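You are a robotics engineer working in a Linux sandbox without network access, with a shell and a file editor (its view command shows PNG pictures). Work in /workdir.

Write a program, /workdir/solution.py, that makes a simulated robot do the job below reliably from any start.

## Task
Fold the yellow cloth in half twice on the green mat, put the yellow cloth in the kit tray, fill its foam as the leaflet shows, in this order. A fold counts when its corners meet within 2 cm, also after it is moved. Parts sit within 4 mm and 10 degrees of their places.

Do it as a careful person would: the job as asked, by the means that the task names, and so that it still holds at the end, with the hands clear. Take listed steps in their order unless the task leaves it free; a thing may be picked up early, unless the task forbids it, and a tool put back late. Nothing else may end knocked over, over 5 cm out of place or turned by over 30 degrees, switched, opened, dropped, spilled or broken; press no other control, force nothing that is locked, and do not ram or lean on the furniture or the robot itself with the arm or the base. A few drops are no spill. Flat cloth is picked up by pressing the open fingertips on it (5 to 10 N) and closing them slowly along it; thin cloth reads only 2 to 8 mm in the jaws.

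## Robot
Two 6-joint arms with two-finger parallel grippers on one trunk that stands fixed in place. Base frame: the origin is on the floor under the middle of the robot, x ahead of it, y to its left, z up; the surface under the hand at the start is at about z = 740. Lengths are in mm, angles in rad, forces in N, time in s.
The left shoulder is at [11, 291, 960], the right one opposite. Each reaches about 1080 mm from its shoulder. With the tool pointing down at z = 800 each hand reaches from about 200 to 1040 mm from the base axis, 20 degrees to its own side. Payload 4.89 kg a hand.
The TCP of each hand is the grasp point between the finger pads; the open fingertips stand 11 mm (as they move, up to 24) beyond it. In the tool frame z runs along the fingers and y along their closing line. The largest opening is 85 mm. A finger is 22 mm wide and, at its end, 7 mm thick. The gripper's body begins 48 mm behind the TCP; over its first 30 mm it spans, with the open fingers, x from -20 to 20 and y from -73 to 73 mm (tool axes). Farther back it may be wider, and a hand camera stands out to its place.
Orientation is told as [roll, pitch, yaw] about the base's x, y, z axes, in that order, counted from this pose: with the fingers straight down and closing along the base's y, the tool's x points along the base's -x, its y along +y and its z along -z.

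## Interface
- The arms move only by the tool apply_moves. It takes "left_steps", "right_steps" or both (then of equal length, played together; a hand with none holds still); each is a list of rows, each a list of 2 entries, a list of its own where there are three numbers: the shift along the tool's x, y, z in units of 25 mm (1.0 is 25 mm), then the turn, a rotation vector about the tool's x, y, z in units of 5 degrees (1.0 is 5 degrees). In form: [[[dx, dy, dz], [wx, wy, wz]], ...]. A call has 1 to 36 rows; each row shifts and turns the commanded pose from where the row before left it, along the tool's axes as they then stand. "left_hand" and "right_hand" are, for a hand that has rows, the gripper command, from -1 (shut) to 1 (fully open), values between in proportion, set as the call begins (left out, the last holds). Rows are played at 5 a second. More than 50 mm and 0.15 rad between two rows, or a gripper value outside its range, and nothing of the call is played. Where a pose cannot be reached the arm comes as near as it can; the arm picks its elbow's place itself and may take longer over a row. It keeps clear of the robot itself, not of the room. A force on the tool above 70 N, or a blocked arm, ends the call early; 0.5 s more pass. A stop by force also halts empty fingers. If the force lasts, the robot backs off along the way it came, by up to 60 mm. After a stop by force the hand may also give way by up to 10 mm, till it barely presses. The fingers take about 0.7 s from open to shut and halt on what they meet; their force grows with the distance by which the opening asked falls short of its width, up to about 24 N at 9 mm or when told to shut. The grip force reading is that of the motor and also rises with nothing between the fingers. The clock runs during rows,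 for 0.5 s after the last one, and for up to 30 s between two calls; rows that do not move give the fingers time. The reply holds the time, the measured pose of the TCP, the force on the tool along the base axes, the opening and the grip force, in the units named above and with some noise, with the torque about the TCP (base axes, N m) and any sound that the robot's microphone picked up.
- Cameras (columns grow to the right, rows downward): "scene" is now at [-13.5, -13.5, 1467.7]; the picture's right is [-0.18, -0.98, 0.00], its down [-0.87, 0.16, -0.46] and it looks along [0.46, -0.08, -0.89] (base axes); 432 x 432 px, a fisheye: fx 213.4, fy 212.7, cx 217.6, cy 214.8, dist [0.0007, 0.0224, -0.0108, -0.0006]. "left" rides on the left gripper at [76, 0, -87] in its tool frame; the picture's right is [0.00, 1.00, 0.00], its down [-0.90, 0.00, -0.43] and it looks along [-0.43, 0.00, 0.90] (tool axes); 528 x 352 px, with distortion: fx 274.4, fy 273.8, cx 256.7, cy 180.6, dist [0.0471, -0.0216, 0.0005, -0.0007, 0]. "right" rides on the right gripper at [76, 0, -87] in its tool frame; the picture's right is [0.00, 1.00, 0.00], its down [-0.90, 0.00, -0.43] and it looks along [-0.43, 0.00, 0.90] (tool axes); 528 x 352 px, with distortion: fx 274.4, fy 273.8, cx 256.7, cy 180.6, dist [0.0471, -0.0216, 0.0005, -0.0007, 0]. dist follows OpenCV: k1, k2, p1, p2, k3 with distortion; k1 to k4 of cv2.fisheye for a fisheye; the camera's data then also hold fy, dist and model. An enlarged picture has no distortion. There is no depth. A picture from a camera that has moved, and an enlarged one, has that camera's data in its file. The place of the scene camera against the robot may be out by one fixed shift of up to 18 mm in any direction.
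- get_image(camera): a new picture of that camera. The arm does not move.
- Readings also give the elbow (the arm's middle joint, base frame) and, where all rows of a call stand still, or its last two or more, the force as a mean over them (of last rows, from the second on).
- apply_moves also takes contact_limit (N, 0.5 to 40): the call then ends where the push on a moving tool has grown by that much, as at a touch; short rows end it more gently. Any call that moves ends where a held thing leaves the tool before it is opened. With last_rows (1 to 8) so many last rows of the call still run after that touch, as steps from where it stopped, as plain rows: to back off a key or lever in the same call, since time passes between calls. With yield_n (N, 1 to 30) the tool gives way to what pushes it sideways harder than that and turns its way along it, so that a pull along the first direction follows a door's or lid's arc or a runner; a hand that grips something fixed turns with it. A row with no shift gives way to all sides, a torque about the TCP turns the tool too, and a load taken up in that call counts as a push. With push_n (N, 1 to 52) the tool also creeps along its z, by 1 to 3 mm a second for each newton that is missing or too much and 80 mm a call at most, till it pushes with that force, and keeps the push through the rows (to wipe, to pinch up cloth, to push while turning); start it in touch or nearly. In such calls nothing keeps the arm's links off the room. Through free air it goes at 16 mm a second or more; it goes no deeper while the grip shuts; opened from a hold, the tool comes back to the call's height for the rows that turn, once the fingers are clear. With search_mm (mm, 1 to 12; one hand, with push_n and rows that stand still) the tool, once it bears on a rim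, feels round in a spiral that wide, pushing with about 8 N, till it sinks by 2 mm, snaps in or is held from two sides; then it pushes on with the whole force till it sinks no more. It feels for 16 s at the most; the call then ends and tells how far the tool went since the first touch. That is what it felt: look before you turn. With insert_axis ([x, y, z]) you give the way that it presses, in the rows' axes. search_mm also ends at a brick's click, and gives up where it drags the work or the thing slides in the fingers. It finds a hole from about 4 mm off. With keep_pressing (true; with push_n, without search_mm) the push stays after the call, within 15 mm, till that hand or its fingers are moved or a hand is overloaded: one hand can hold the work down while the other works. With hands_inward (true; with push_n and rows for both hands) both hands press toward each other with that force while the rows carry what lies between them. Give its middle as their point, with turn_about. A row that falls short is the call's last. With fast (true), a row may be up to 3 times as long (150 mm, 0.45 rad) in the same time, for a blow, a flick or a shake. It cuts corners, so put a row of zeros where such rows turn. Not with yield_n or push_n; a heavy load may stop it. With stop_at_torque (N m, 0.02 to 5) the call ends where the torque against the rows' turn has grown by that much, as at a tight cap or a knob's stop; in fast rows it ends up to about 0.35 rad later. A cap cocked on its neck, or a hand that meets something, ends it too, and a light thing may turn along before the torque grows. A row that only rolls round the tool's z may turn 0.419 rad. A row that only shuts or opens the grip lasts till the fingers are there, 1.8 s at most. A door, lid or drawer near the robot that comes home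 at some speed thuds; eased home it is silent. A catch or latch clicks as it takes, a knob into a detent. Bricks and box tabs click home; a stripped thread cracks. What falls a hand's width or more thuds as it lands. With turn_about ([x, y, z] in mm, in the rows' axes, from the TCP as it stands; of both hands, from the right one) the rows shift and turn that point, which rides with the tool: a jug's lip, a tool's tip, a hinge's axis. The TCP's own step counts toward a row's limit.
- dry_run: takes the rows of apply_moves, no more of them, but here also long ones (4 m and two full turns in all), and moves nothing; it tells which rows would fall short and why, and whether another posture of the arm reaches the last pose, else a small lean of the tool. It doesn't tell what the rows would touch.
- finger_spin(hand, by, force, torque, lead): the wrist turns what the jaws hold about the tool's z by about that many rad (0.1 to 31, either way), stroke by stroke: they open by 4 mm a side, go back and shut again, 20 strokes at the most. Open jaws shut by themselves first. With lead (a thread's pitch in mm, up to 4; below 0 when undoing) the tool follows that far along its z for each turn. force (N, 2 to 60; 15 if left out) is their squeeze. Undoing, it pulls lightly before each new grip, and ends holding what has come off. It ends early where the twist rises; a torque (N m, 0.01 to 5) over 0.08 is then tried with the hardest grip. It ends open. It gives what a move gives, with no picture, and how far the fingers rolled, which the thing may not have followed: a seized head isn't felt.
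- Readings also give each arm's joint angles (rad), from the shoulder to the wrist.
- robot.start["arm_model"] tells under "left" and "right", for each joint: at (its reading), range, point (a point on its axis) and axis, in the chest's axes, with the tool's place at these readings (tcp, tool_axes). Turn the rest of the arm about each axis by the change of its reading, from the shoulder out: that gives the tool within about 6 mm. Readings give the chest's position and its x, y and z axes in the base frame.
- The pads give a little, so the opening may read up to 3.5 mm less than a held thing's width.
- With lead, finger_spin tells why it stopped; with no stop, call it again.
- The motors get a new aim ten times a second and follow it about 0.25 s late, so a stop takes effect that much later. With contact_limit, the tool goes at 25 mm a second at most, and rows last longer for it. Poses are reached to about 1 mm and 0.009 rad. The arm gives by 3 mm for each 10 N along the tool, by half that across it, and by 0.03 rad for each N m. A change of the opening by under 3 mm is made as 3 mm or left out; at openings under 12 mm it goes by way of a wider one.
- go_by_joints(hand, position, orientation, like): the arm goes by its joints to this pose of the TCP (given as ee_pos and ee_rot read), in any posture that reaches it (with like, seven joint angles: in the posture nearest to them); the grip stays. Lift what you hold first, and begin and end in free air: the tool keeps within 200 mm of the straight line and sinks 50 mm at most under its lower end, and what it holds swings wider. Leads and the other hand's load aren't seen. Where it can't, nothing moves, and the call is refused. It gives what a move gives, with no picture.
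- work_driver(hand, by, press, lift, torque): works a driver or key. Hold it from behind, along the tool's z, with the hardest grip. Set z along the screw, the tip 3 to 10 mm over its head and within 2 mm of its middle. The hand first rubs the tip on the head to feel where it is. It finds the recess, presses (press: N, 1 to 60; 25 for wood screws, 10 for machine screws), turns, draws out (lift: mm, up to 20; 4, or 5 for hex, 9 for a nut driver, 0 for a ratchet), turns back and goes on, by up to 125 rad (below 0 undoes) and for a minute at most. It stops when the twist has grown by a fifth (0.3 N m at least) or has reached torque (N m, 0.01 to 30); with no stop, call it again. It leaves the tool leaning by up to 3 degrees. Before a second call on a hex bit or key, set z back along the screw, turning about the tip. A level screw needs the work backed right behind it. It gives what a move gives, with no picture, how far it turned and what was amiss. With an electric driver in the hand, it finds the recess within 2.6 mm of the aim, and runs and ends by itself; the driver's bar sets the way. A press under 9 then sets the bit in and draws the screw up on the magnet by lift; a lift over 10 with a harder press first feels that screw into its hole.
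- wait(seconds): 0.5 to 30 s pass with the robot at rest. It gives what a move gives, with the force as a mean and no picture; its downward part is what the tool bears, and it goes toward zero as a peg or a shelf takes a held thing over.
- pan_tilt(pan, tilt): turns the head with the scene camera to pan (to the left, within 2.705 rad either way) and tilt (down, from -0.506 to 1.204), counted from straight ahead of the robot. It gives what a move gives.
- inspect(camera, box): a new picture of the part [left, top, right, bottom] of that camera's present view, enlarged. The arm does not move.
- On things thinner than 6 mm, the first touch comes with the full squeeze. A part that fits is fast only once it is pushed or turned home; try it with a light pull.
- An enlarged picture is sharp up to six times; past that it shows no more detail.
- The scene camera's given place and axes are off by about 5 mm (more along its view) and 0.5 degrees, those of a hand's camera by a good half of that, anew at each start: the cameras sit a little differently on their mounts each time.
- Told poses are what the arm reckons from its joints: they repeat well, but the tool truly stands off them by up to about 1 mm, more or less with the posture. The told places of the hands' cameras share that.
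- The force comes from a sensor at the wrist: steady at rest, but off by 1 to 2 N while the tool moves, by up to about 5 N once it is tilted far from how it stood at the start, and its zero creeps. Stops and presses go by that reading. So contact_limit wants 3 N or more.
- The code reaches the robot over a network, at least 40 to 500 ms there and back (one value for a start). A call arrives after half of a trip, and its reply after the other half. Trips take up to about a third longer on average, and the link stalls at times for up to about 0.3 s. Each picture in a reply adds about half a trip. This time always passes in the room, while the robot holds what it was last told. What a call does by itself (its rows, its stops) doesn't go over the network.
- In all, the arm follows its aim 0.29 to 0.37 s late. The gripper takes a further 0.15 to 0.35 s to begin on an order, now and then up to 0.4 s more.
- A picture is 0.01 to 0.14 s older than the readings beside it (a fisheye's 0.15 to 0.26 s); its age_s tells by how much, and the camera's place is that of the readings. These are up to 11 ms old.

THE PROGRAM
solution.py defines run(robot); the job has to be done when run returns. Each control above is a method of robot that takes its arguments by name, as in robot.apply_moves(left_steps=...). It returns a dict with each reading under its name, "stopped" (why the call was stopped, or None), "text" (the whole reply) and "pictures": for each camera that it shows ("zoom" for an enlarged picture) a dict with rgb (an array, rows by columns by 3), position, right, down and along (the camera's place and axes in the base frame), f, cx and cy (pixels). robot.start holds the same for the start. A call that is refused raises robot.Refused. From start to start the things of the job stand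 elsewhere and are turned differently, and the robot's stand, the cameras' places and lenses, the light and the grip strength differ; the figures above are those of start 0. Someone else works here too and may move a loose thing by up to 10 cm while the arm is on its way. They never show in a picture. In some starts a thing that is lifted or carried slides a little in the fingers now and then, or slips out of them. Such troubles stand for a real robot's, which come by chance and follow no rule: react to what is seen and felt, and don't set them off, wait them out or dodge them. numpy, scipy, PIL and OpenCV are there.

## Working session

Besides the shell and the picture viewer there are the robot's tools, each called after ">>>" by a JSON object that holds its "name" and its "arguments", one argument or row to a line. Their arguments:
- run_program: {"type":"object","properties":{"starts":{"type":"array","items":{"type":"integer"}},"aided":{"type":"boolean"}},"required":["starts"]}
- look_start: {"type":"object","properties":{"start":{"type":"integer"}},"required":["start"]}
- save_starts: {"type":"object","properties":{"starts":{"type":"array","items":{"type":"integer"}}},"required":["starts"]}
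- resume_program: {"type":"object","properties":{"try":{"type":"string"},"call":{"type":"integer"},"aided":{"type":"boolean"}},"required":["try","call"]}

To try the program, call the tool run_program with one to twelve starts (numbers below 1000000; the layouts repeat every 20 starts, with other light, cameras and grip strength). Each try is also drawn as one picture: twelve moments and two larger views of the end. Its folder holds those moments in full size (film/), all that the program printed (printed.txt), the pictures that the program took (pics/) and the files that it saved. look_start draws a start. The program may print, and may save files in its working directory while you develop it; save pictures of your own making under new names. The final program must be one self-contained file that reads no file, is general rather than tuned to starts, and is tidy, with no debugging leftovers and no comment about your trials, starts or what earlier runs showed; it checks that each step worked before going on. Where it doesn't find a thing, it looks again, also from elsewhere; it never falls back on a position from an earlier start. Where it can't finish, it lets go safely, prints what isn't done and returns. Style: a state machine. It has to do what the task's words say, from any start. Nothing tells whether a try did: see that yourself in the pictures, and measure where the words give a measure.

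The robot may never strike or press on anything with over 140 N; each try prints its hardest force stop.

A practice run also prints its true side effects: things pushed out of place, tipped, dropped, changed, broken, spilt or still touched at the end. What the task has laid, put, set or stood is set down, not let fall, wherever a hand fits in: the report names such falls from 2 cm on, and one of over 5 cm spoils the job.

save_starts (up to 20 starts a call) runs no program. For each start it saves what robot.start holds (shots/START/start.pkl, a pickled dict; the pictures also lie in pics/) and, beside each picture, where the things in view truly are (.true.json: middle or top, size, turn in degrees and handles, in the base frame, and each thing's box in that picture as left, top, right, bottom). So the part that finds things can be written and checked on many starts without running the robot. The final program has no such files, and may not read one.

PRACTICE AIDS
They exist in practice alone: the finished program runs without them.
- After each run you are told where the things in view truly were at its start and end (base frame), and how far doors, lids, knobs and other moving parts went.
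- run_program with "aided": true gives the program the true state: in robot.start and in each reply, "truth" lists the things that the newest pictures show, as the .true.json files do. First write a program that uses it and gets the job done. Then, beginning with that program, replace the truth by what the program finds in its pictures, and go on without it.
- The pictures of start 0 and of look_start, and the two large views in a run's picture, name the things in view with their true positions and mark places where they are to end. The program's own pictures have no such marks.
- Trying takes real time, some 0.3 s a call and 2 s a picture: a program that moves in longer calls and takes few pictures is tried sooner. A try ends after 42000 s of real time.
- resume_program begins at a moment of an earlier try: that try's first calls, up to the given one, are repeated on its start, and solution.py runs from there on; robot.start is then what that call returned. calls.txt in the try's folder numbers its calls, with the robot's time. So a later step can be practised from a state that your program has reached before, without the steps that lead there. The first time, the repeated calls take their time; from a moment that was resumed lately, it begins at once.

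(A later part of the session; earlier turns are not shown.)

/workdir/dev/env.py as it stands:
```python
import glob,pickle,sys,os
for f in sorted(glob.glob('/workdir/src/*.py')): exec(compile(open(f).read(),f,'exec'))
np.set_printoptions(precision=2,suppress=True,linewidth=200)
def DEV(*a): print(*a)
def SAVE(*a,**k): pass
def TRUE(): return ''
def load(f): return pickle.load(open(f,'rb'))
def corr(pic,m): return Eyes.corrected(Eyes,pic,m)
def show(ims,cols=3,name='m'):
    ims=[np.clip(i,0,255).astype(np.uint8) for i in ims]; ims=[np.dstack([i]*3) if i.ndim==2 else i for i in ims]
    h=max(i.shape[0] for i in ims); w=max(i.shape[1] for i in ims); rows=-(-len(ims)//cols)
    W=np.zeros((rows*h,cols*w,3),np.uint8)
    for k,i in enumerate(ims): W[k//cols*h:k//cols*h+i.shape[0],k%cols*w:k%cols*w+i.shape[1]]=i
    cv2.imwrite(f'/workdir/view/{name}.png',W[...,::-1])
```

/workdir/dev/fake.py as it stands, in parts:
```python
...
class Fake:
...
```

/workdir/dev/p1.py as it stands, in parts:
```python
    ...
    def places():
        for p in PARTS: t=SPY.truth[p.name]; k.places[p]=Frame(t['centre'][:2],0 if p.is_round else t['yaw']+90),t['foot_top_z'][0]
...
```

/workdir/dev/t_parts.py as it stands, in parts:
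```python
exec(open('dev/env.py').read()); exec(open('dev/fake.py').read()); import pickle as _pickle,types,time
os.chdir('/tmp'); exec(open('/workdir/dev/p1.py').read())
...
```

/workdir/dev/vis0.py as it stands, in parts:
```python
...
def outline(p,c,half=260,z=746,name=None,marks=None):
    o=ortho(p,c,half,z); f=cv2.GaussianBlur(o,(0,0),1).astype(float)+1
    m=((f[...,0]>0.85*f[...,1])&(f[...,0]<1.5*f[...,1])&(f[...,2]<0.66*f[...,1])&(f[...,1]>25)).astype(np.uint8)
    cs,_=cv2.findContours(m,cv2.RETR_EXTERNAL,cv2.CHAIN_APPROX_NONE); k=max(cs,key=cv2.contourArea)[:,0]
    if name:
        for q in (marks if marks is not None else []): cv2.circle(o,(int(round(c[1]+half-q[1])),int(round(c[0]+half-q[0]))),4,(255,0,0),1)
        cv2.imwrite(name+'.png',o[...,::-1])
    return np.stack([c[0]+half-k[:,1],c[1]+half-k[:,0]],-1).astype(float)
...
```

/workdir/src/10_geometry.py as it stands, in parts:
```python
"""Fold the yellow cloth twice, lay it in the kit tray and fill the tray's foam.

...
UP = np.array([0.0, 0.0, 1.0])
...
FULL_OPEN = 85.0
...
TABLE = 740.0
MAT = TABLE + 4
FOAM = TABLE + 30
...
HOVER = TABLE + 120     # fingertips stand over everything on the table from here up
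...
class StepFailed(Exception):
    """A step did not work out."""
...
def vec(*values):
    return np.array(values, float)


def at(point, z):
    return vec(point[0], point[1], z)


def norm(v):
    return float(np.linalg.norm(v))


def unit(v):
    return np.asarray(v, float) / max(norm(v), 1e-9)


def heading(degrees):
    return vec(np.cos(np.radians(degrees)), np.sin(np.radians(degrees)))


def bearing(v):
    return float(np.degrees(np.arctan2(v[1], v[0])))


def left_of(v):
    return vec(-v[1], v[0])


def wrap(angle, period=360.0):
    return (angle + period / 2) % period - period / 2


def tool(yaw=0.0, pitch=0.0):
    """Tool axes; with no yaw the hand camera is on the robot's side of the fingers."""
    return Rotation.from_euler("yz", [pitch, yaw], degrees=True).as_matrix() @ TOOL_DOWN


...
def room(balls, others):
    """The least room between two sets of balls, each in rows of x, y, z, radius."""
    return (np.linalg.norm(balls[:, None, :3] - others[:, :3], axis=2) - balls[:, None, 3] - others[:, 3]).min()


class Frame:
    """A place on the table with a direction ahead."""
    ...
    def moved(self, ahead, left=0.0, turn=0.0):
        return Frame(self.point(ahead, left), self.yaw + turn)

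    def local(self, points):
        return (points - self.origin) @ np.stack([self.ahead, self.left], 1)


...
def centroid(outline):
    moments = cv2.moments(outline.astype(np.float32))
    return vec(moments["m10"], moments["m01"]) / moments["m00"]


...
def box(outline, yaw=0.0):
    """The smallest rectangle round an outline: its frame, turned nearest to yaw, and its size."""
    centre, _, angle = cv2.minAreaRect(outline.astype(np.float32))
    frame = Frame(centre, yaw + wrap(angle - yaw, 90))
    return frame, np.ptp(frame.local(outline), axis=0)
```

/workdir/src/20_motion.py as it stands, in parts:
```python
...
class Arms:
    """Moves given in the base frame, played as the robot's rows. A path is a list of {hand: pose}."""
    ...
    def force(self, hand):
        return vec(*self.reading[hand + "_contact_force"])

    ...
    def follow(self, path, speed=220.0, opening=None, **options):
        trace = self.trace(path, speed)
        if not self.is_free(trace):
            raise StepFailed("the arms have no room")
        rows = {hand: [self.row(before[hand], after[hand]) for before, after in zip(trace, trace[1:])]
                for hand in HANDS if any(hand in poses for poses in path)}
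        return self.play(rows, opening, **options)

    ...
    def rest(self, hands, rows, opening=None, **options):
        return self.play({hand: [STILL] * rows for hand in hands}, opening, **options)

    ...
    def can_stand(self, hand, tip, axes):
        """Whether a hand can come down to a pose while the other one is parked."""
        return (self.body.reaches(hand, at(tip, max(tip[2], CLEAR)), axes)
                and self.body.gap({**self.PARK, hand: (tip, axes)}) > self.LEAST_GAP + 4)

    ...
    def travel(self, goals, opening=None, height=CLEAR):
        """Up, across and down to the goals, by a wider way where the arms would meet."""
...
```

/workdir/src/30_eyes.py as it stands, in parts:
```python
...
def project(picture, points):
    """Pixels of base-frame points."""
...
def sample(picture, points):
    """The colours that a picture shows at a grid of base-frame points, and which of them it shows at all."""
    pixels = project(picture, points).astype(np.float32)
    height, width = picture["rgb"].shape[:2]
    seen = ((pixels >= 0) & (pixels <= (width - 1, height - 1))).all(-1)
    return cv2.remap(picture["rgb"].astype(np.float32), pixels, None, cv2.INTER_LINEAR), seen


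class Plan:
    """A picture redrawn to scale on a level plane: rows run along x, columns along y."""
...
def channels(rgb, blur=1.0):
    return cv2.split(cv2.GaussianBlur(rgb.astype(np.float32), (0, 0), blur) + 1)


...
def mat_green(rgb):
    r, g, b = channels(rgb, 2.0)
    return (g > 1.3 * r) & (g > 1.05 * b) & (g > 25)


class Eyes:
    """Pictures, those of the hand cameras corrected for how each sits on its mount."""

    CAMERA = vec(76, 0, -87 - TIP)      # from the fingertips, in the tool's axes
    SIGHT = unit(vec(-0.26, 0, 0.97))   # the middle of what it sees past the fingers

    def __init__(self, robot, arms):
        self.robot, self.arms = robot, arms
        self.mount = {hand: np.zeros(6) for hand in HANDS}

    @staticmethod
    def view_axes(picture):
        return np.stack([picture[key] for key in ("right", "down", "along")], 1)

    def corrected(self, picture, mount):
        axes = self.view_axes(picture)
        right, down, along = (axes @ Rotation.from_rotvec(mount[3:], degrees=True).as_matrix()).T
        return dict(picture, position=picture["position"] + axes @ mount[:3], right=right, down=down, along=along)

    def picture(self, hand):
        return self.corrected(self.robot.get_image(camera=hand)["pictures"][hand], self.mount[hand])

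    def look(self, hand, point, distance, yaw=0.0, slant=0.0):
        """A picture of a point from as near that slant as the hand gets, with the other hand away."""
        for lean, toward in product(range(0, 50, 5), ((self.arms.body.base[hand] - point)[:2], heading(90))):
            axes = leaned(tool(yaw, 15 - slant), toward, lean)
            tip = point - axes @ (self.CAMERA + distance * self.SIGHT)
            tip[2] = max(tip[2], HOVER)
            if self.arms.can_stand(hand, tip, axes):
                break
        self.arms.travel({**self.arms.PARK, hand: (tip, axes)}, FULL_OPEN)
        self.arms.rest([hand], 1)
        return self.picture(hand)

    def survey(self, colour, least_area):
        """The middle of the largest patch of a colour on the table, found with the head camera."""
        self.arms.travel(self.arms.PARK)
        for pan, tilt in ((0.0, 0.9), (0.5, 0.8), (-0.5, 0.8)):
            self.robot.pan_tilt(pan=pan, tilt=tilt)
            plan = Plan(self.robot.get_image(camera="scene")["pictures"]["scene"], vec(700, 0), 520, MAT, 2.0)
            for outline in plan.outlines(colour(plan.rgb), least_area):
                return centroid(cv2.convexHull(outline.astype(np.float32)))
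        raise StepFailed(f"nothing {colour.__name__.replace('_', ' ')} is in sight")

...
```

View /workdir/view/m.png

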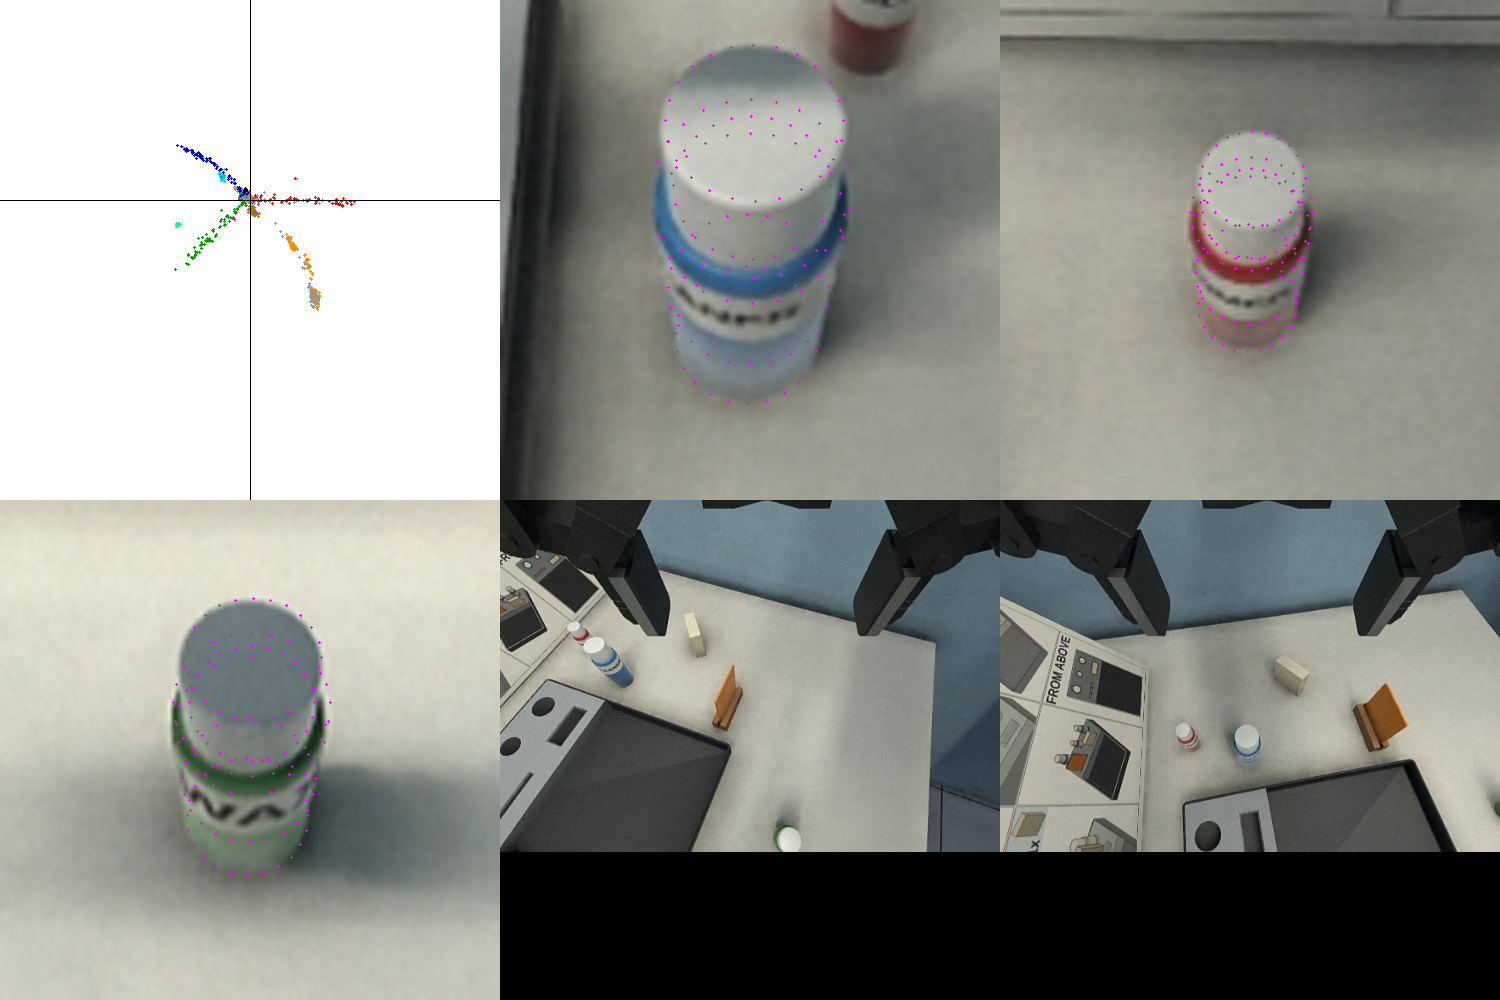

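```bash
cd /workdir && python3 - <<'E'
p='/workdir/src/30_eyes.py'; s=open(p).read()
s=s.replace('''    seen = ((pixels >= 0) & (pixels <= (width - 1, height - 1))).all(-1)
''','''    seen = ((pixels >= 0) & (pixels <= (width - 1, height - 1))).all(-1)
    if "fingers" in picture:
        aside, below = picture["fingers"] * picture["f"]
        seen &= (np.abs(pixels[..., 0] - picture["cx"]) < aside) | (pixels[..., 1] - picture["cy"] < below)
''')
s=s.replace('''        return self.corrected(self.robot.get_image(camera=hand)["pictures"][hand], self.mount[hand])
''','''        return self.corrected(self.robot.get_image(camera=hand)["pictures"][hand], self.mount[hand])
''')
s=s.replace('''        self.arms.rest([hand], 1)
        return self.picture(hand)
''','''        self.arms.rest([hand], 1)
        return dict(self.picture(hand), fingers=self.FINGERS)
''')
s=s.replace('''    def __init__(self, robot, arms):
        self.robot, self.arms''','''    FINGERS = vec(0.33, 0.15)           # open, they hide what is farther aside and down, in focal lengths

    def __init__(self, robot, arms):
        self.robot, self.arms''').replace('''past the fingers

    FINGERS''','''past the fingers
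    FINGERS''')
open(p,'w').write(s)
E
cat > src/45_shapes.py <<'E'
# ---------------------------------------------------------- rigid things

Place = namedtuple("Place", "centre axes")


def turned(*degrees):
    return Rotation.from_rotvec(degrees, degrees=True).as_matrix()


def prism(size, *levels):
    """The corners of an upright bar at some levels; equal sides make it round."""
    if size[0] == size[1]:
        section = [size[0] / 2 * heading(angle) for angle in range(0, 360, 15)]
    else:
        section = [(x * size[0] / 2, y * size[1] / 2) for x, y in product((1, -1), repeat=2)]
    return np.array([at(point, z) for point in section for z in levels])


class Part(namedtuple("Part", "name size hue depth grip seat hole")):
    """size: thickness, width, height; hue, depth: of its colour against the table's;
    grip: how far down the fingertips take it; seat, hole: its hole's place in the tray, and size."""

    @property
    def is_round(self):
        return self.size[0] == self.size[1]

    @property
    def pieces(self):
        """Convex pieces whose outlines show in a picture, each with whether it has the part's colour."""
        top = self.size[2] / 2
        if not self.is_round:
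            return [(prism(self.size, -top, top), True)]
        cap, shoulder = 0.8 * vec(*self.size), 0.53 * top
        return [(prism(self.size, -top, shoulder), True), (prism(cap, shoulder, top), False)]

    def balls(self, place):
        thickness, width, height = self.size
        spots = product(np.linspace(-1, 1, int(width / max(thickness, 10))) * (width - thickness) / 2,
                        np.linspace(-1, 1, 9) * (height / 2 - thickness / 4))
        return np.array([[*(place.centre + place.axes @ vec(0, y, z)), thickness / 2] for y, z in spots])


# In the leaflet's order.
PARTS = (Part("blue spray bottle", (32, 32, 98), 141, 0.35, 42, (122.4, 62.6), (35, 35)),
         Part("red primer bottle", (22, 22, 68), 0, 0.20, 30, (122.4, 0.5), (25, 25)),
         Part("green wax tube", (27, 27, 80), -133, 0.22, 36, (122.4, -60.0), (31, 31)),
         Part("pocket squeegee", (2, 58, 90), -56, 0.70, 26, (72.0, 49.3), (7, 63)),
         Part("felt block", (18, 50, 60), -75, 0.08, 18, (72.4, -48.5), (23, 55)))


def chroma(rgb):
    r, g, b = np.log(np.array(channels(rgb)) + 8)
    return np.stack([r - g, b - g], -1)


class View:
    """A picture made ready for fitting shapes to it."""

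    def __init__(self, picture, white):
        self.picture = picture
        self.chroma = chroma(picture["rgb"]) - np.float32(white)
        grey = cv2.GaussianBlur(np.log(picture["rgb"].mean(2, np.float32) + 20), (0, 0), 0.8)
        dx, dy = self.slopes(np.dstack([grey, 1.5 * self.chroma]))
        edges = np.dstack([(dx * dx - dy * dy).sum(2), (2 * dx * dy).sum(2)])   # by doubled angle
        strength = np.sqrt(np.linalg.norm(edges, axis=2, keepdims=True)) + 1e-6
        self.edges = edges / strength / (strength + 0.03)

    @staticmethod
    def slopes(image):
        return [cv2.Sobel(image, cv2.CV_32F, order, 1 - order, scale=0.125) for order in (1, 0)]

    def tint(self, part):
        """How much each pixel has a part's colour, from 0 to 1."""
        along, across = (self.chroma @ np.float32(heading(part.hue + turn)) for turn in (0, 90))
        depth = np.interp(along / part.depth, (0.3, 1, 3, 5), (0, 1, 1, 0))
        return np.float32(depth * np.clip(2 - np.abs(across) / (0.015 + 0.17 * np.abs(along)), 0, 1))

    def blobs(self, part, points):
        """How much more the part's colour shows at some points than round them, and which of them are in sight."""
        tint = self.tint(part)
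        size = self.picture["f"] * part.size[1] / norm(points.mean((0, 1)) - self.picture["position"])
        inner, outer = (cv2.GaussianBlur(tint, (0, 0), size * share) for share in (0.2, 0.7))
        values, seen = sample(dict(self.picture, rgb=inner - outer), points)
        return np.sqrt(np.maximum(values, 0)) * seen, seen

    def field(self, part, blur):
        tint = self.tint(part) if part else np.zeros_like(self.edges[..., 0])
        return cv2.GaussianBlur(np.dstack([self.edges, *self.slopes(tint)]), (0, 0), blur)

    def support(self, field, pieces, centres, axes):
        """How well the picture bears out the pieces' outlines at each of some nearly equal places."""
        points, weights = [], []
        for corners, coloured in pieces:
            pixels = project(self.picture, centres[0] + corners @ axes[0].T)
            hull = cv2.convexHull(np.float32(pixels), returnPoints=False).ravel()
            for a, b in zip(hull, np.roll(hull, -1)):
                length, (x, y) = norm(pixels[b] - pixels[a]), left_of(unit(pixels[b] - pixels[a]))
                count = int(length / 5) + 1
                points.append(np.linspace(corners[a], corners[b], 2 * count + 1)[1::2])
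                weights += [length / count * vec(x * x - y * y, 2 * x * y, coloured * x, coloured * y, 1)] * count
        placed = centres[:, None] + np.concatenate(points) @ axes.transpose(0, 2, 1)
        values, seen = sample(dict(self.picture, rgb=field), placed)
        weights = np.array(weights)
        return ((values * weights[:, :4]).sum(2) * seen).sum(1) / weights[:, 4].sum()


def fit(views, pieces, guesses, part=None):
    """The (score, place) at which the pieces' outlines fit the views best.

    A guess is a place with how far it may be off: along the base's axes, and about its own.
    """
    random = np.random.default_rng(0)
    results = [(0.0, *guess) for guess in guesses]
    for blur, shares, kept in ((2.5, (1, 0.6, 0.4), 4), (1.2, (0.3, 0.2, 0.12), 2), (0.6, (0.08, 0.05, 0.03), 1)):
        fields = [view.field(part, blur) for view in views]
        for share, index in product(shares, range(len(results))):
            _, place, doubt = results[index]
            steps = np.insert(random.uniform(-share, share, (250, 6)) * doubt, 0, 0, axis=0)
            centres, axes = place.centre + steps[:, :3], place.axes @ turned(*steps[:, 3:])
            scores = np.mean([view.support(field, pieces, centres, axes) for view, field in zip(views, fields)], 0)
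            results[index] = scores.max(), Place(centres[scores.argmax()], axes[scores.argmax()]), doubt
        results = sorted(results, key=lambda result: -result[0])[:kept]
    return results[0][:2]


def likely_spots(views, part, centre, half, count):
    """The points round a centre at which the views agree most on the part's colour."""
    line = np.arange(-half, half, 4.0)
    grid = np.stack(np.meshgrid(centre[0] + line, centre[1] + line, TABLE + np.arange(2, 80, 7), indexing="ij"), -1)
    values, seen = np.sum([view.blobs(part, grid.reshape(len(line), -1, 3)) for view in views], 0)
    volume = ((values / np.maximum(seen, 2.5)) ** 2).reshape(grid.shape[:3])
    plan = volume.max(2) + volume.mean(2)
    spots = []
    for _ in range(count):
        cell = np.unravel_index(plan.argmax(), plan.shape)
        spots.append(grid[cell][volume[cell].argmax()])
        plan[np.linalg.norm(grid[..., 0, :2] - spots[-1][:2], axis=2) < 35] = 0
    return spots


def standing(part, spot):
    """Guesses for a part that stands on the table near a spot."""
    centre = at(spot, TABLE + part.size[2] / 2)
    if part.is_round:
        return [(Place(centre, np.eye(3)), (12, 12, 0, 0, 0, 0))]
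    if part.size[0] < 5:    # it leans in a holder
        return [(Place(centre + 4 * UP, turned(0, 0, yaw)), (16, 16, 0, 0, 4, 15)) for yaw in range(-90, 90, 30)]
    return [(Place(centre, turned(0, 0, yaw)), (14, 14, 0, 0, 0, 15)) for yaw in range(-90, 90, 30)]


E
cat > dev/t_vis.py <<'E'
exec(open('dev/env.py').read().replace("/workdir/src/*.py","/workdir/src/[1-4]*.py")); import time
for d in sorted(glob.glob('runs/100_*')):
    fs=sorted(glob.glob(d+'/p*.pkl')); m=load(d+'/mountr.pkl')['right']; P=lambda k:dict(corr(load(fs[k])['pic'],m),fingers=Eyes.FINGERS)
    T=load(fs[8])['truth']; c=np.array(T['kit tray']['centre'][:2]); t0=time.time()
    pl=Plan(P(5),c+[-50,-250],120,740,4); w=np.median(chroma(pl.rgb)[pl.seen],0)
    views=[View(P(k),w) for k in range(5,9)]; out=''; out2=''
    for j,p in enumerate(PARTS):
        sp=likely_spots(views,p,c+[-70,-130],300,4); t=vec(*T[p.name]['centre'])
        s,place=fit(views,p.pieces,[g for q in sp for g in standing(p,q)],p)
        k=np.argmin([norm((q-t)[:2]) for q in sp])
        out+=f" | {k} {norm((sp[k]-t)[:2]):2.0f} {norm(place.centre-t):4.1f} {s:.2f}"
        v2=[View(P(10+6*j+i),w) for i in (0,1)]; sp=likely_spots(v2,p,t,110,2)
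        s,place=fit(v2,p.pieces,[g for q in sp for g in standing(p,q)],p); e=place.centre-t
        out2+=f" | {e[0]:4.1f} {e[1]:4.1f} {s:.2f}"+('' if p.is_round else f" {wrap(bearing(place.axes[:,1])-T[p.name]['yaw'],180):.0f}")
    print(d[-2:],out,'  ##',out2,round(time.time()-t0))
E
python3 dev/t_vis.py
```

```text
20  | 0  3  0.3 0.57 | 0  8  0.5 0.44 | 0  8  0.1 0.34 | 0  1  0.6 0.87 | 0  7  0.3 0.63   ##  | -0.3  0.2 0.62 | -0.1  0.3 0.58 | -0.9  0.6 0.62 |  0.9  0.0 0.87 0 |  0.6 -0.2 0.58 -0 3
21  | 0  2  0.4 0.49 | 0  6  1.6 0.43 | 0  3  2.2 0.51 | 0  1  3.8 0.83 | 0  6  0.5 0.65   ##  | -0.2  0.3 0.58 |  0.6  0.3 0.55 |  0.4  0.7 0.58 |  0.6 -0.1 0.87 1 |  0.1  0.4 0.67 1 3
22  | 0  5  0.3 0.55 | 0  4  1.5 0.53 | 0  8  0.7 0.41 | 0  1  3.2 0.83 | 0  8  1.0 0.60   ##  | -0.3 -0.4 0.58 |  0.4  0.3 0.56 | -0.3 -0.0 0.60 |  0.9 -0.2 0.89 0 | -0.7  0.6 0.59 0 3
24  | 0  9  0.3 0.47 | 0  4  0.8 0.51 | 0  2  0.1 0.55 | 0  1  1.1 0.84 | 0  7  0.7 0.70   ##  | -0.6  0.4 0.55 | -0.0 -0.1 0.55 | -0.2  0.0 0.56 |  0.5 -0.0 0.89 -0 | -1.0  0.6 0.63 -1 3
26  | 0  3  0.9 0.51 | 0  6  1.1 0.42 | 0  2  0.3 0.48 | 0  1  1.4 0.84 | 0  3  1.0 0.49   ##  | -0.6  0.7 0.58 |  0.0  0.1 0.60 | -0.2  0.2 0.56 |  1.1  0.5 0.88 0 |  0.4  0.9 0.72 -1 3
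28  | 0  3  0.3 0.51 | 0  9  0.2 0.46 | 0  4  0.2 0.55 | 0  1  2.7 0.82 | 0  4  0.3 0.67   ##  | -0.3  0.3 0.56 |  0.3  0.2 0.53 |  0.1  0.4 0.59 |  1.3  0.3 0.87 0 | -0.4 -0.0 0.66 -0 3
30  | 0 10  1.8 0.43 | 0  5  0.8 0.49 | 0  5  1.0 0.43 | 0  1  4.2 0.83 | 0  2  1.8 0.55   ##  | -0.7  0.1 0.56 | -0.8  0.7 0.56 | -0.2  0.2 0.52 |  0.3  0.4 0.87 -0 | -0.8  0.1 0.69 0 3
31  | 0  5  0.9 0.50 | 0  5  0.9 0.55 | 0  6  0.6 0.47 | 0  1  4.3 0.83 | 0  5  1.6 0.63   ##  | -0.7 -0.1 0.54 |  0.0 -0.5 0.55 | -0.3 -0.5 0.60 |  0.2 -0.6 0.89 0 | -0.8  0.1 0.57 -1 3
32  | 0  8  0.6 0.34 | 0  4  0.6 0.48 | 0  4  0.9 0.48 | 0  1  0.3 0.84 | 0  3  0.2 0.63   ##  | -1.0 -0.3 0.60 | -0.4  0.6 0.55 | -0.2 -0.1 0.57 |  0.4  0.4 0.86 -0 | -0.1  0.0 0.65 -1 3
33  | 0  2  1.2 0.52 | 0  1  0.6 0.53 | 0  2  0.6 0.51 | 0  1  2.7 0.82 | 0  5  1.0 0.64   ##  |  0.0 -0.2 0.58 |  0.5  0.3 0.55 |  0.4 -0.2 0.59 |  1.4  0.1 0.86 -0 |  0.2  0.3 0.63 -1 3
35  | 0  4  0.6 0.51 | 0  4  0.9 0.48 | 0  4  0.7 0.51 | 0  1  1.5 0.86 | 0 12  1.7 0.53   ##  |  0.3  0.7 0.58 | 29.4 -26.7 0.20 |  0.1  0.6 0.27 |  2.0  1.1 0.49 0 |  1.3 -0.4 0.29 1 3
39  | 0  4  0.7 0.48 | 0  3  0.8 0.49 | 0  8  0.8 0.44 | 0  1  4.4 0.82 | 0  3  0.9 0.65   ##  |  0.1 -0.6 0.56 | -0.3  0.2 0.55 | -0.8 -0.6 0.52 |  0.6 -0.8 0.85 1 | -0.6 -0.1 0.57 0 3
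```

```bash
cd /workdir && python3 - <<'E'
p='/workdir/src/45_shapes.py'; s=open(p).read()
i=s.index('def standing(')
s=s[:i]+'''def guesses_near(part, spot):
    """Guesses for a part near a spot: standing on the table, or any way it may have fallen."""
    thickness, width, height = part.size
    yaws = [0] if part.is_round else range(-90, 90, 30)
    in_holder = thickness < 5
    on_table = at(spot, TABLE + 4 * in_holder + height / 2)
    spin = 0 if part.is_round else 15
    for yaw in yaws:
        yield Place(on_table, turned(0, 0, yaw)), (14, 14, 0, 0, 4 * in_holder, spin)
        if not in_holder:
            yield Place(on_table + 20 * UP, turned(0, 0, yaw)), (12, 12, 10, 6, 6, spin)
    if spot[2] < FOAM + width:
        for yaw in range(0, 360 if part.is_round else 180, 30):
            axes = turned(0, 0, yaw) @ turned(0, 90, 0)
            for along in (0.3 * height, -0.1 * height) if part.is_round else (0,):
                yield Place(spot + along * axes[:, 2], axes), (10, 10, 8, 15, 12, spin)


'''
open(p,'w').write(s)
p='/workdir/src/30_eyes.py'; s=open(p).read()
s=s.replace('''class Eyes:''','''def tray_dark(rgb):
    r, g, b = channels(rgb, 2.0)
    dark = (g < 0.6 * np.percentile(g, 90)) & (g > 2) & (np.maximum(g, b) < 1.45 * r)
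    return cv2.morphologyEx(np.uint8(dark & ~mat_green(rgb)), cv2.MORPH_OPEN, cv2.getStructuringElement(cv2.MORPH_ELLIPSE, (75, 75)))


class Eyes:''')
s=s.replace('''    def survey(self, colour, least_area):
        """The middle of the largest patch of a colour on the table, found with the head camera."""''','''    def survey(self, colour, least_area, near=(700, 0)):
        """The middle of the nearest patch of a colour on the table, found with the head camera."""''')
s=s.replace('''            for outline in plan.outlines(colour(plan.rgb), least_area):
                return centroid(cv2.convexHull(outline.astype(np.float32)))
''','''            middles = [centroid(cv2.convexHull(np.float32(outline))) for outline in plan.outlines(colour(plan.rgb), least_area)]
            if middles:
                return min(middles, key=lambda middle: norm(middle - near))
''')
open(p,'w').write(s)
E
cat > src/50_kit.py <<'E'
# --------------------------------------------------------------------- kit

Grasp = namedtuple("Grasp", "tip axes width")


class Kit:
    """The tray, and filling its foam."""

    HAND = "right"
    BAY = -50.0         # the middle of the cloth's bay, from the tray's
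    FOAM_BLOCK = 97.0

    def __init__(self, arms, eyes):
        self.arms, self.eyes = arms, eyes
        self.tray = None
        self.white = None       # the table's colour in the hand's pictures
        self.places = {}        # where each part was last seen
        self.seated = []

    def look(self, point, distance, yaw=0.0, slant=0.0):
        return View(self.eyes.look(self.HAND, point, distance, yaw, slant), self.white)

    def find_tray(self, near):
        """Find the tray roughly by its dark bay, and the wall beyond it."""
        bay = self.eyes.survey(tray_dark, 20000, near.origin)
        plan = Plan(self.eyes.look(self.HAND, at(bay - (0, 90), TABLE), 430), bay, 500, TABLE, 2.0)
        strip = np.median(chroma(plan.rgb)[200:300], 0)
        self.white = np.median(strip[90:180], 0)
        self.arms.body.wall = plan.origin[1] + plan.step * max(np.flatnonzero(
            np.linalg.norm(strip[:130] - self.white, axis=1) > 0.12), default=0) - 10
        outlines = plan.outlines(tray_dark(plan.rgb) & plan.seen, 20000)
        if not outlines:
            raise StepFailed("the tray is not in sight")
        frame = box(min(outlines, key=lambda outline: norm(centroid(outline) - bay)), near.yaw)[0]
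        self.tray = frame.moved(-self.BAY)
        DEV("rough tray", bay, self.tray.origin, self.tray.yaw, self.arms.body.wall)

    def measure_tray(self):
        """Fit the outlines of the foam and its holes; tells the view."""
        pieces = [(prism(part.hole, 0) + at(part.seat, 0), False) for part in PARTS if part not in self.seated]
        pieces += [(prism((101, 196), 0) + (self.FOAM_BLOCK, 0, 0), False), (prism((300, 200), 0), False)]
        for distance, shifts, turns in ((250, (-8, 8), (0,)), (400, range(-96, 97, 16), (-10, 0, 10)), (250, (-8, 8), (0,))):
            view = self.look(at(self.tray.point(80, 0), FOAM), distance, 0, 15)
            guesses = [(Place(at(self.tray.point(x, y), FOAM), turned(0, 0, self.tray.yaw + turn)), (8, 8, 0, 0, 0, 4))
                       for x, y, turn in product(shifts, shifts, turns)]
            score, place = fit([view], pieces, guesses)
            DEV("tray", round(score, 2), place.centre, bearing(place.axes[:, 0]))
            if score > 0.3:
                self.tray = Frame(place.centre[:2], bearing(place.axes[:, 0]))
                if len(turns) == 1:
                    return view
        raise StepFailed("the tray's foam is not in sight")

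    def seat(self, part):
        return Place(at(self.tray.point(*part.seat), MAT + part.size[2] / 2), turned(0, 0, self.tray.yaw))

    def check(self, part):
        """See that a part stands in its hole."""
        view = self.measure_tray()
        score, place = fit([view], part.pieces, [(self.seat(part), (3, 3, 0, 2, 4, 0))], part)
        DEV("check", part.name, round(score, 2), place.centre - self.seat(part).centre)
        if score < 0.35 or norm(place.centre - self.seat(part).centre) > 4:
            raise StepFailed(f"the {part.name} is not in its hole")
        self.places[part] = place
        self.seated.append(part)

    def survey(self, parts, shift):
        """Look over the table round the tray from four sides."""
        views = [self.look(at(self.tray.point(ahead, left + shift), TABLE), 420, yaw, 20)
                 for ahead, left, yaw in ((-170, -150, -70), (40, -190, -100), (40, -190, 100), (-170, -150, 70))]
        for part in parts:
            spots = likely_spots(views, part, self.tray.point(-70, -130 + shift), 320, 3)
            score, self.places[part] = fit(views, part.pieces, [guess for spot in spots for guess in guesses_near(part, spot)], part)
            DEV("survey", part.name, round(score, 2), self.places[part].centre)

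    def find(self, part):
        """Look closely at a part where it was last seen, and search for it if it is not there."""
        for shift in (None, 0, 130, 300):
            if shift is not None:
                self.survey([other for other in PARTS if other == part or not (shift or other in self.seated)], shift)
            if part in self.places:
                aim = self.places[part].centre
                views = [self.look(aim, 240, yaw, 28) for yaw in (-85, 0, 85)]
                spots = likely_spots(views, part, aim, 110, 2)
                score, place = fit(views, part.pieces, [guess for spot in spots for guess in guesses_near(part, spot)], part)
                DEV("find", part.name, round(score, 2), place.centre, place.axes[:, 2].round(2).tolist(), TRUTH(part))
                if score > 0.42:
                    self.places[part] = place
                    return
        raise StepFailed(f"the {part.name} is not in sight")

    def awkwardness(self, part, grasp, play):
        """How much the hand leans, and crowds the table, the tray, the other parts and the leaflet behind the tray."""
        tip, axes, width = grasp
        if axes[2, 2] > -0.55 or not self.arms.can_stand(self.HAND, tip - 50 * axes[:, 2], axes):
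            return np.inf
        fingers = [[*(tip + axes @ vec(0, side * ((width + play) / 2 + out), -back)), radius]
                   for side in (1, -1) for out, back, radius in ((2, 8, 9), (3, 28, 11), (17, 52, 15))]
        balls = np.concatenate([fingers, self.arms.body.balls(self.HAND, tip, axes)])
        (ahead, left), (z, radius) = self.tray.local(balls[:, :2]).T, balls[:, 2:].T
        outside = np.maximum(np.abs(ahead) - 150, np.abs(left) - 100)
        in_bay = 95 - np.maximum(np.abs(ahead - self.BAY), np.abs(left))
        from_tray = np.hypot(np.maximum(np.maximum(outside, in_bay), 0), np.maximum(z - FOAM, 0))
        from_leaflet = 0.84 * (165 - ahead) + 0.54 * (z - TABLE)
        rooms = [(gaps - radius).min() for gaps in (z - TABLE + 10, from_tray + 10, from_leaflet)]
        rooms += [room(balls, other.balls(place)) for other, place in self.places.items() if other != part]
        numbers = self.arms.body.numbers(self.HAND, tip, axes)
        lean = norm(numbers[4:])
        return lean + lean ** 2 / 100 + abs(numbers[3]) / 50 + width / 10 + sum(max(0, 20 - gap) ** 2 / 8 for gap in rooms)

    def plan(self, part):
        """The best grasp of a part where it is, and the same grasp with the part in its hole."""
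        centre, axes = self.places[part]
        seat, spot = self.seat(part), (part.size[2] / 2 - part.grip) * UP
        turns = range(0, 360, 15 if part.is_round else 90)
        ends_up = [axes] if part.is_round else [axes, axes @ turned(180, 0, 0)]
        plans = []
        for pitch, width in product(range(-55, 56, 5), set(part.size[:2])):
            holds = [tool(turn, pitch) for turn in turns if part.size[turn % 180 == 0] == width]
            picks = [Grasp(centre + end_up @ spot, end_up @ hold, width) for end_up in ends_up for hold in holds]
            picks = [pick for pick in picks if abs(pick.axes[2, 1]) < (0.13 if part.is_round else 0.5)]
            puts = [Grasp(seat.centre + spot, seat.axes @ hold, width) for hold in holds]
            if picks:
                costs = [self.awkwardness(part, pick, 16) for pick in picks], [self.awkwardness(part, put, 8) for put in puts]
                plans.append((sum(map(min, costs)), picks[np.argmin(costs[0])], puts[np.argmin(costs[1])]))
        cost, pick, put = min(plans, key=lambda plan: plan[0], default=(np.inf, None, None))
        if cost == np.inf:
            raise StepFailed(f"the hand cannot get at the {part.name}")
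        DEV("plan", round(cost), [self.arms.body.numbers(self.HAND, *g[:2])[3:].round() for g in (pick, put)], pick.width)
        return pick, put

    def feel_toward(self, tip):
        """Move the fingertips toward a point, till they touch."""
        self.arms.follow([{self.HAND: (tip, self.arms.axes(self.HAND))}], speed=25, contact_limit=4)

    def take(self, part, grasp):
        tip, axes, width = grasp
        hand, lies = self.HAND, self.places[part].axes[2, 2] < 0.7
        self.arms.travel({hand: (tip - (part.grip + 15) * axes[:, 2], axes)}, width + (9 if lies else 16), HOVER)
        self.feel_toward(tip - (part.size[0] if lies else 0) * axes[:, 2] / 2 + (10 if lies else 0) * UP)
        if lies:
            self.feel_toward(tip)
        if norm(self.arms.tip(hand) - tip) > 10:
            raise StepFailed(f"something is in the way to the {part.name}")
        self.arms.rest([hand], 1, 0)
        DEV("took", self.arms.width(hand), self.arms.tip(hand) - tip, self.arms.force(hand), TRUTH(part))
        if abs(self.arms.width(hand) - width) > min(4, width / 2):
            raise StepFailed(f"the {part.name} is not in the fingers")

    def carry(self, part, tip, axes):
        """Lift the held part over the others and take it to over a pose, keeping it from over the cloth."""
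        hand = self.HAND
        start, held = self.arms.tip(hand), self.arms.axes(hand)
        height = HOVER + part.size[2] - part.grip
        ahead, left = self.tray.local(start[:2])
        corners = [self.tray.point(x, min(left, -150)) for x in (ahead, 50)] if ahead < 50 else []
        self.arms.shift([hand], 30 * UP, speed=60)
        self.arms.follow([{hand: pose} for pose in ((at(start, height), held), *((at(point, height), axes) for point in (*corners, tip)),
                                                    (tip + 50 * UP, axes))])

    def insert(self, part, tip):
        """Lower the held part into its hole, feeling round if it comes down on the rim."""
        hand = self.HAND
        across = self.arms.axes(hand)[:, 1]
        for x, y in ((0, 0), (2.5, 0), (-2.5, 0), (0, 2), (0, -2), (5, 0), (-5, 0), (7.5, 0), (-7.5, 0)):
            goal = tip + x * np.cross(across, UP) + y * across
            if x or y:
                self.arms.follow([{hand: (at(point, self.arms.tip(hand)[2] + 5), self.arms.axes(hand))}
                                  for point in (self.arms.tip(hand), goal)], speed=30)
            self.feel_toward(goal - 3 * UP)
            DEV("down", x, y, self.arms.tip(hand) - tip)
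            if self.arms.tip(hand)[2] - tip[2] < FOAM - MAT - 5:
                return
        raise StepFailed(f"the {part.name} does not go into its hole")

    def let_go(self):
        hand = self.HAND
        self.arms.rest([hand], 1, np.clip(self.arms.width(hand) + 9, 13, FULL_OPEN))
        tip, axes = self.arms.tip(hand) - 50 * self.arms.axes(hand)[:, 2], self.arms.axes(hand)
        self.arms.follow([{hand: (point, axes)} for point in (tip, at(tip, max(tip[2], HOVER)))], speed=120)

    def put_in(self, part):
        self.find(part)
        pick, put = self.plan(part)
        try:
            self.take(part, pick)
            taken = self.arms.tip(self.HAND)
            goal = put.tip + put.axes @ pick.axes.T @ (taken - pick.tip)
            self.carry(part, goal, put.axes)
            try:
                self.insert(part, goal)
            except HoldLost:
                raise
            except StepFailed:
                self.carry(part, taken, pick.axes)
                self.feel_toward(taken)
                raise
        finally:
            self.let_go()
        self.check(part)


E
cat >> dev/wrap.py <<'E'
def TRUTH(p):
    t=SPY.truth.get(p.name); return f"T{t['centre']} {t['yaw']} {t['tilt']}".replace('.0','') if t else ''
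E
echo "def TRUTH(p): return ''" >> dev/env.py
cat > dev/t_vis2.py <<'E'
exec(open('dev/env.py').read()); exec(open('dev/fake.py').read()); import time
ims=[]
for d in sorted(glob.glob('runs/100_*')):
    fs=sorted(glob.glob(d+'/p*.pkl')); m=load(d+'/mountr.pkl')['right']; P=lambda k:dict(corr(load(fs[k])['pic'],m),fingers=Eyes.FINGERS)
    T=load(fs[8])['truth']; c=np.array(T['kit tray']['centre'][:2]); t0=time.time(); n=int(d[-2:])-20
    f=Fake(n); a=Arms(f); e=Eyes(f,a); k=Kit(a,e); f.pan_tilt=lambda **k:0; f.get_image=lambda **k:dict(pictures=dict(scene=load(fs[0])['pic']))
    def DEV(*a):
        if a[0]=='rough tray': print(d[-2:],(a[1]-c).round(),(a[2]-c).round(),round(a[3]),round(a[4]-c[1]),end=' ')
        if a[0]=='tray': print('|',a[1],(a[2][:2]-c).round(1),round(a[3],1),end=' ')
        if a[0]=='check': print('C',a[2],a[3][:2].round(1),end=' ')
    e.look=lambda *a:dict(load(f'data/look{n}.pkl')['right'],fingers=Eyes.FINGERS)
    try:
        k.find_tray(Frame(c+[45,370],0))
        pl=Plan(P(5),c+[-50,-250],120,740,4); k.white=np.median(chroma(pl.rgb)[pl.seen],0)
        e.look=lambda *a:P(9); k.measure_tray(); k.seated=list(PARTS[:4]); e.look=lambda *a:P(-2); v=k.measure_tray(); k.measure_tray=lambda:v
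        for p in PARTS:
            with suppress(StepFailed): k.check(p)
    except StepFailed as x: print(x)
    print(round(time.time()-t0))
E
python3 dev/t_vis2.py | tr -s ' '
```

```text
20 [-20. -7.] [-6. 5.] 0 -409 | 0.6 [-0.4 0.2] 0.0 | 0.49 [0.1 0.8] 0.1 C 0.55 [0.7 0. ] C 0.84 [ 1.6 -0.3] C 0.75 [ 4.5 -5.2] C 0.94 [ 3.8 -0.3] C 0.92 [ 0.4 -1.4] 1
21 [-20. -5.] [-1. 14.] 0 -405 | 0.63 [-0.1 -0.4] 0.4 | 0.52 [ 0.4 -0.1] 0.3 C 0.61 [-0.1 1.2] C 0.87 [0.4 0.4] C 0.71 [ 3.3 -5.5] C 0.82 [-4.8 1.8] C 0.91 [-0.9 -1.7] 1
22 [-43. 7.] [4. 7.] 0 -411 | 0.63 [-0.1 -0. ] 0.2 | 0.5 [0.2 0.2] 0.1 C 0.62 [-1. 1.5] C 0.87 [0.5 0.4] C 0.75 [ 2.1 -4.9] C 0.81 [-2.7 -0.2] C 0.88 [-1.5 -0.5] 1
24 [-23. -18.] [-2. 7.] 0 -412 | 0.62 [-0.4 0.1] -0.2 | 0.51 [-0.3 0.6] -0.3 C 0.61 [-0.2 1.1] C 0.88 [0.3 0.3] C 0.74 [ 2.5 -4.2] C 0.63 [ 1.9 -4.9] C 0.93 [-0.7 -0.5] 1
26 [-30. -24.] [-1. 8.] 0 -410 | 0.6 [-0.1 0.5] -0.1 | 0.47 [0.2 0.5] 0.1 C 0.54 [1.6 1.3] C 0.84 [ 2. -0.6] C 0.67 [ 2.3 -2.9] C 0.98 [3.4 0.3] C 0.95 [-0.1 -1.3] 1
28 [-3. -8.] [-4. 12.] 0 -414 | 0.62 [-0.1 0.8] -0.2 | 0.5 [0.1 1. ] -0.3 C 0.6 [-0.6 1.4] C 0.88 [-0.6 -0. ] C 0.72 [ 3.3 -4.8] C 1.1 [ 2.3 -0.1] C 0.91 [-0.9 -1.6] 1
30 [-43. 3.] [-3. 8.] 0 -407 | 0.62 [-0.6 0.8] -0.3 | 0.48 [-0.3 1.1] -0.4 C 0.57 [0.2 1.1] C 0.87 [ 0.6 -0. ] C 0.76 [ 3.3 -4.7] C 0.92 [-4.1 -1.4] C 0.9 [-1.8 -0.8] 1
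31 [-19. 11.] [-1. 10.] 0 -401 | 0.62 [-0.4 -0.2] -0.1 | 0.5 [-0.4 0. ] -0.2 C 0.6 [0.7 1.9] C 0.89 [0.3 1.2] C 0.75 [ 4. -3.4] C 0.97 [-1.6 0.7] C 0.91 [-1.1 -0.5] 1
32 [-26. -5.] [-2. 7.] 0 -411 | 0.62 [-0.4 0.1] -0.1 | 0.5 [-0.2 0.4] -0.0 C 0.6 [0.1 0.7] C 0.86 [1.1 0. ] C 0.73 [ 1.6 -4.7] C 0.99 [ 1.3 -1.1] C 0.88 [-0.3 -0.7] 1
33 [-21. 11.] [-4. 10.] 0 -407 | 0.58 [0.2 0.7] -0.1 | 0.5 [2.2 0.7] 0.2 C 0.59 [ 1. -0.7] C 0.87 [-0.5 -0.3] C 0.68 [ 2. -4.7] C 1.01 [ 4.8 -1.6] C 0.89 [ 0.1 -1.1] 1
35 [-39. -15.] [-3. 2.] 0 -411 | 0.62 [0.1 0.4] 0.1 | 0.54 [ 0.7 -0.1] -0.1 C 0.35 [-0.3 -0.2] C 0.74 [-2.1 -0.6] C 0.69 [-0.4 -3.5] C 0.92 [-6.4 1.9] C 0.91 [-1.1 -1.5] 1
39 [-21. -1.] [-2. 9.] 0 -413 | 0.62 [-0.8 -0.6] 0.0 | 0.5 [-0.6 0.4] -0.0 C 0.56 [0.2 0.8] C 0.87 [ 0.4 -0.2] C 0.69 [ 2.2 -5.4] C 0.83 [-4.6 1.2] C 0.85 [-0.2 -2.1] 1
```

```bash
cd /workdir && cat > dev/t_vis3.py <<'E'
exec(open('dev/env.py').read()); exec(open('dev/fake.py').read()); import time
for d in sorted(glob.glob('runs/100_*')):
    fs=sorted(glob.glob(d+'/p*.pkl')); m=load(d+'/mountr.pkl')['right']; P=lambda k:dict(corr(load(fs[k])['pic'],m),fingers=Eyes.FINGERS)
    T=load(fs[8])['truth']; c=np.array(T['kit tray']['centre'][:2]); n=int(d[-2:])-20
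    pl=Plan(P(5),c+[-50,-250],120,740,4); w=np.median(chroma(pl.rgb)[pl.seen],0)
    print(n,[np.array([View(P(k),w).blobs(p,at(c+p.seat-vec(p.size[0]/2*p.is_round,0),744+0.72*p.size[2])[None,None])[0][0,0] for p in PARTS]) for k in (-1,9)])
    if n in (4,15):
        p=PARTS[3 if n==4 else 1]; t=load(fs[-1])['truth'][p.name]; print(t)
        ks=[k for k in range(30 if n==4 else 14,len(fs)) if 'fisheye'!=load(fs[k])['pic'].get('model') and load(fs[k])['reading']['right_width']>80 and sample(P(k),vec(*t['centre'])[None,None]+[[[40,0,0],[-40,0,0],[0,40,0],[0,-40,0]]])[1].all()]
        print(ks,[P(k)['position'] for k in ks])
        for kk in (ks[:3],ks[-3:]):
          if len(kk)>1:
            views=[View(P(k),w) for k in kk]; t0=time.time(); sp=likely_spots(views,p,vec(*t['centre']),110,2)
            s,pl=fit(views,p.pieces,[g for q in sp for g in guesses_near(p,q)],p); print(sp,s,pl.centre,pl.axes[:,2],time.time()-t0)
            f=Fake(n); a=Arms(f); k=Kit(a,Eyes(f,a)); k.tray=Frame(c,0); a.body.wall=c[1]-410; k.places[p]=pl; t0=time.time(); k.plan(p); print(time.time()-t0)
E
python3 dev/t_vis3.py
```

```text
0 [array([0.54, 0.63, 0.59, 0.84, 0.28], dtype=float32), array([0.07, 0.  , 0.  , 0.  , 0.  ], dtype=float32)]
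1 [array([0.52, 0.63, 0.57, 0.76, 0.41], dtype=float32), array([0.05, 0.  , 0.  , 0.  , 0.  ], dtype=float32)]
2 [array([0.54, 0.59, 0.59, 0.79, 0.46], dtype=float32), array([0., 0., 0., 0., 0.], dtype=float32)]
4 [array([0.52, 0.63, 0.6 , 0.  , 0.47], dtype=float32), array([0.12, 0.  , 0.  , 0.  , 0.  ], dtype=float32)]
{'name': 'pocket squeegee', 'centre': [561.0, -201.0, 745.0], 'size': [58.0, 2.0, 90.0], 'yaw': 92.0, 'tilt': 90, 'foot_top_z': [744.0, 746.0]}
[33, 39] [array([ 589.6 , -341.15,  980.85]), array([ 703.68, -318.76,  981.11])]
[array([ 583., -223.,  791.]), array([ 551., -207.,  763.])] 1.142015758532088 [ 560.91 -200.98  746.61] [1.   0.02 0.02] 0.36056017875671387
plan 145 [array([ 1., 39.,  1.]), array([ -0., -50.,  -0.])] 58
0.03424787521362305
[array([ 583., -223.,  791.]), array([ 551., -207.,  763.])] 1.142015758532088 [ 560.91 -200.98  746.61] [1.   0.02 0.02] 0.35665011405944824
plan 145 [array([ 1., 39.,  1.]), array([ -0., -50.,  -0.])] 58
0.033210039138793945
6 [array([0.52, 0.63, 0.57, 0.84, 0.54], dtype=float32), array([0.06, 0.  , 0.  , 0.  , 0.  ], dtype=float32)]
8 [array([0.55, 0.65, 0.57, 0.84, 0.4 ], dtype=float32), array([0.08, 0.  , 0.  , 0.  , 0.  ], dtype=float32)]
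10 [array([0.52, 0.65, 0.6 , 0.82, 0.45], dtype=float32), array([0.09, 0.  , 0.  , 0.  , 0.  ], dtype=float32)]
11 [array([0.53, 0.65, 0.58, 0.83, 0.46], dtype=float32), array([0.09, 0.  , 0.  , 0.  , 0.  ], dtype=float32)]
12 [array([0.54, 0.63, 0.6 , 0.84, 0.45], dtype=float32), array([0.05, 0.  , 0.  , 0.  , 0.  ], dtype=float32)]
13 [array([0.47, 0.57, 0.54, 0.84, 0.44], dtype=float32), array([0.01, 0.  , 0.  , 0.  , 0.  ], dtype=float32)]
15 [array([0.06, 0.  , 0.6 , 0.82, 0.53], dtype=float32), array([0.06, 0.  , 0.  , 0.  , 0.  ], dtype=float32)]
{'name': 'red primer bottle', 'centre': [703.0, -474.0, 751.0], 'size': [22.0, 22.0, 68.0], 'yaw': 137.0, 'tilt': 90, 'foot_top_z': [738.0, 764.0]}
[15, 17, 18, 23, 29, 30, 35, 39] [array([ 614.29, -404.66,  978.39]), array([ 635.94, -474.86,  970.69]), array([ 637.94, -512.87,  967.99]), array([ 628.24, -531.51, 1004.89]), array([ 491.64, -445.96, 1018.99]), array([ 559.66, -521.  ,  968.49]), array([ 325.84, -405.76,  985.59]), array([ 752.04, -263.8 ,  979.19])]
[array([ 713., -460.,  756.]), array([ 685., -484.,  784.])] 0.7181225866019005 [ 703.93 -473.26  750.85] [ 0.67  0.74 -0.02] 1.5703675746917725
plan 140 [array([48., 32., 33.]), array([ -0., -45.,  -0.])] 22
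0.33440589904785156
[array([ 709., -456.,  756.]), array([ 681., -500.,  756.])] 0.4120842637950403 [ 701.58 -473.6   755.65] [ 0.7   0.71 -0.09] 1.451664924621582
plan 146 [array([46., 36., 35.]), array([ -0., -45.,  -0.])] 22
0.30765604972839355
19 [array([0.53, 0.65, 0.62, 0.82, 0.51], dtype=float32), array([0.04, 0.  , 0.  , 0.  , 0.  ], dtype=float32)]
```

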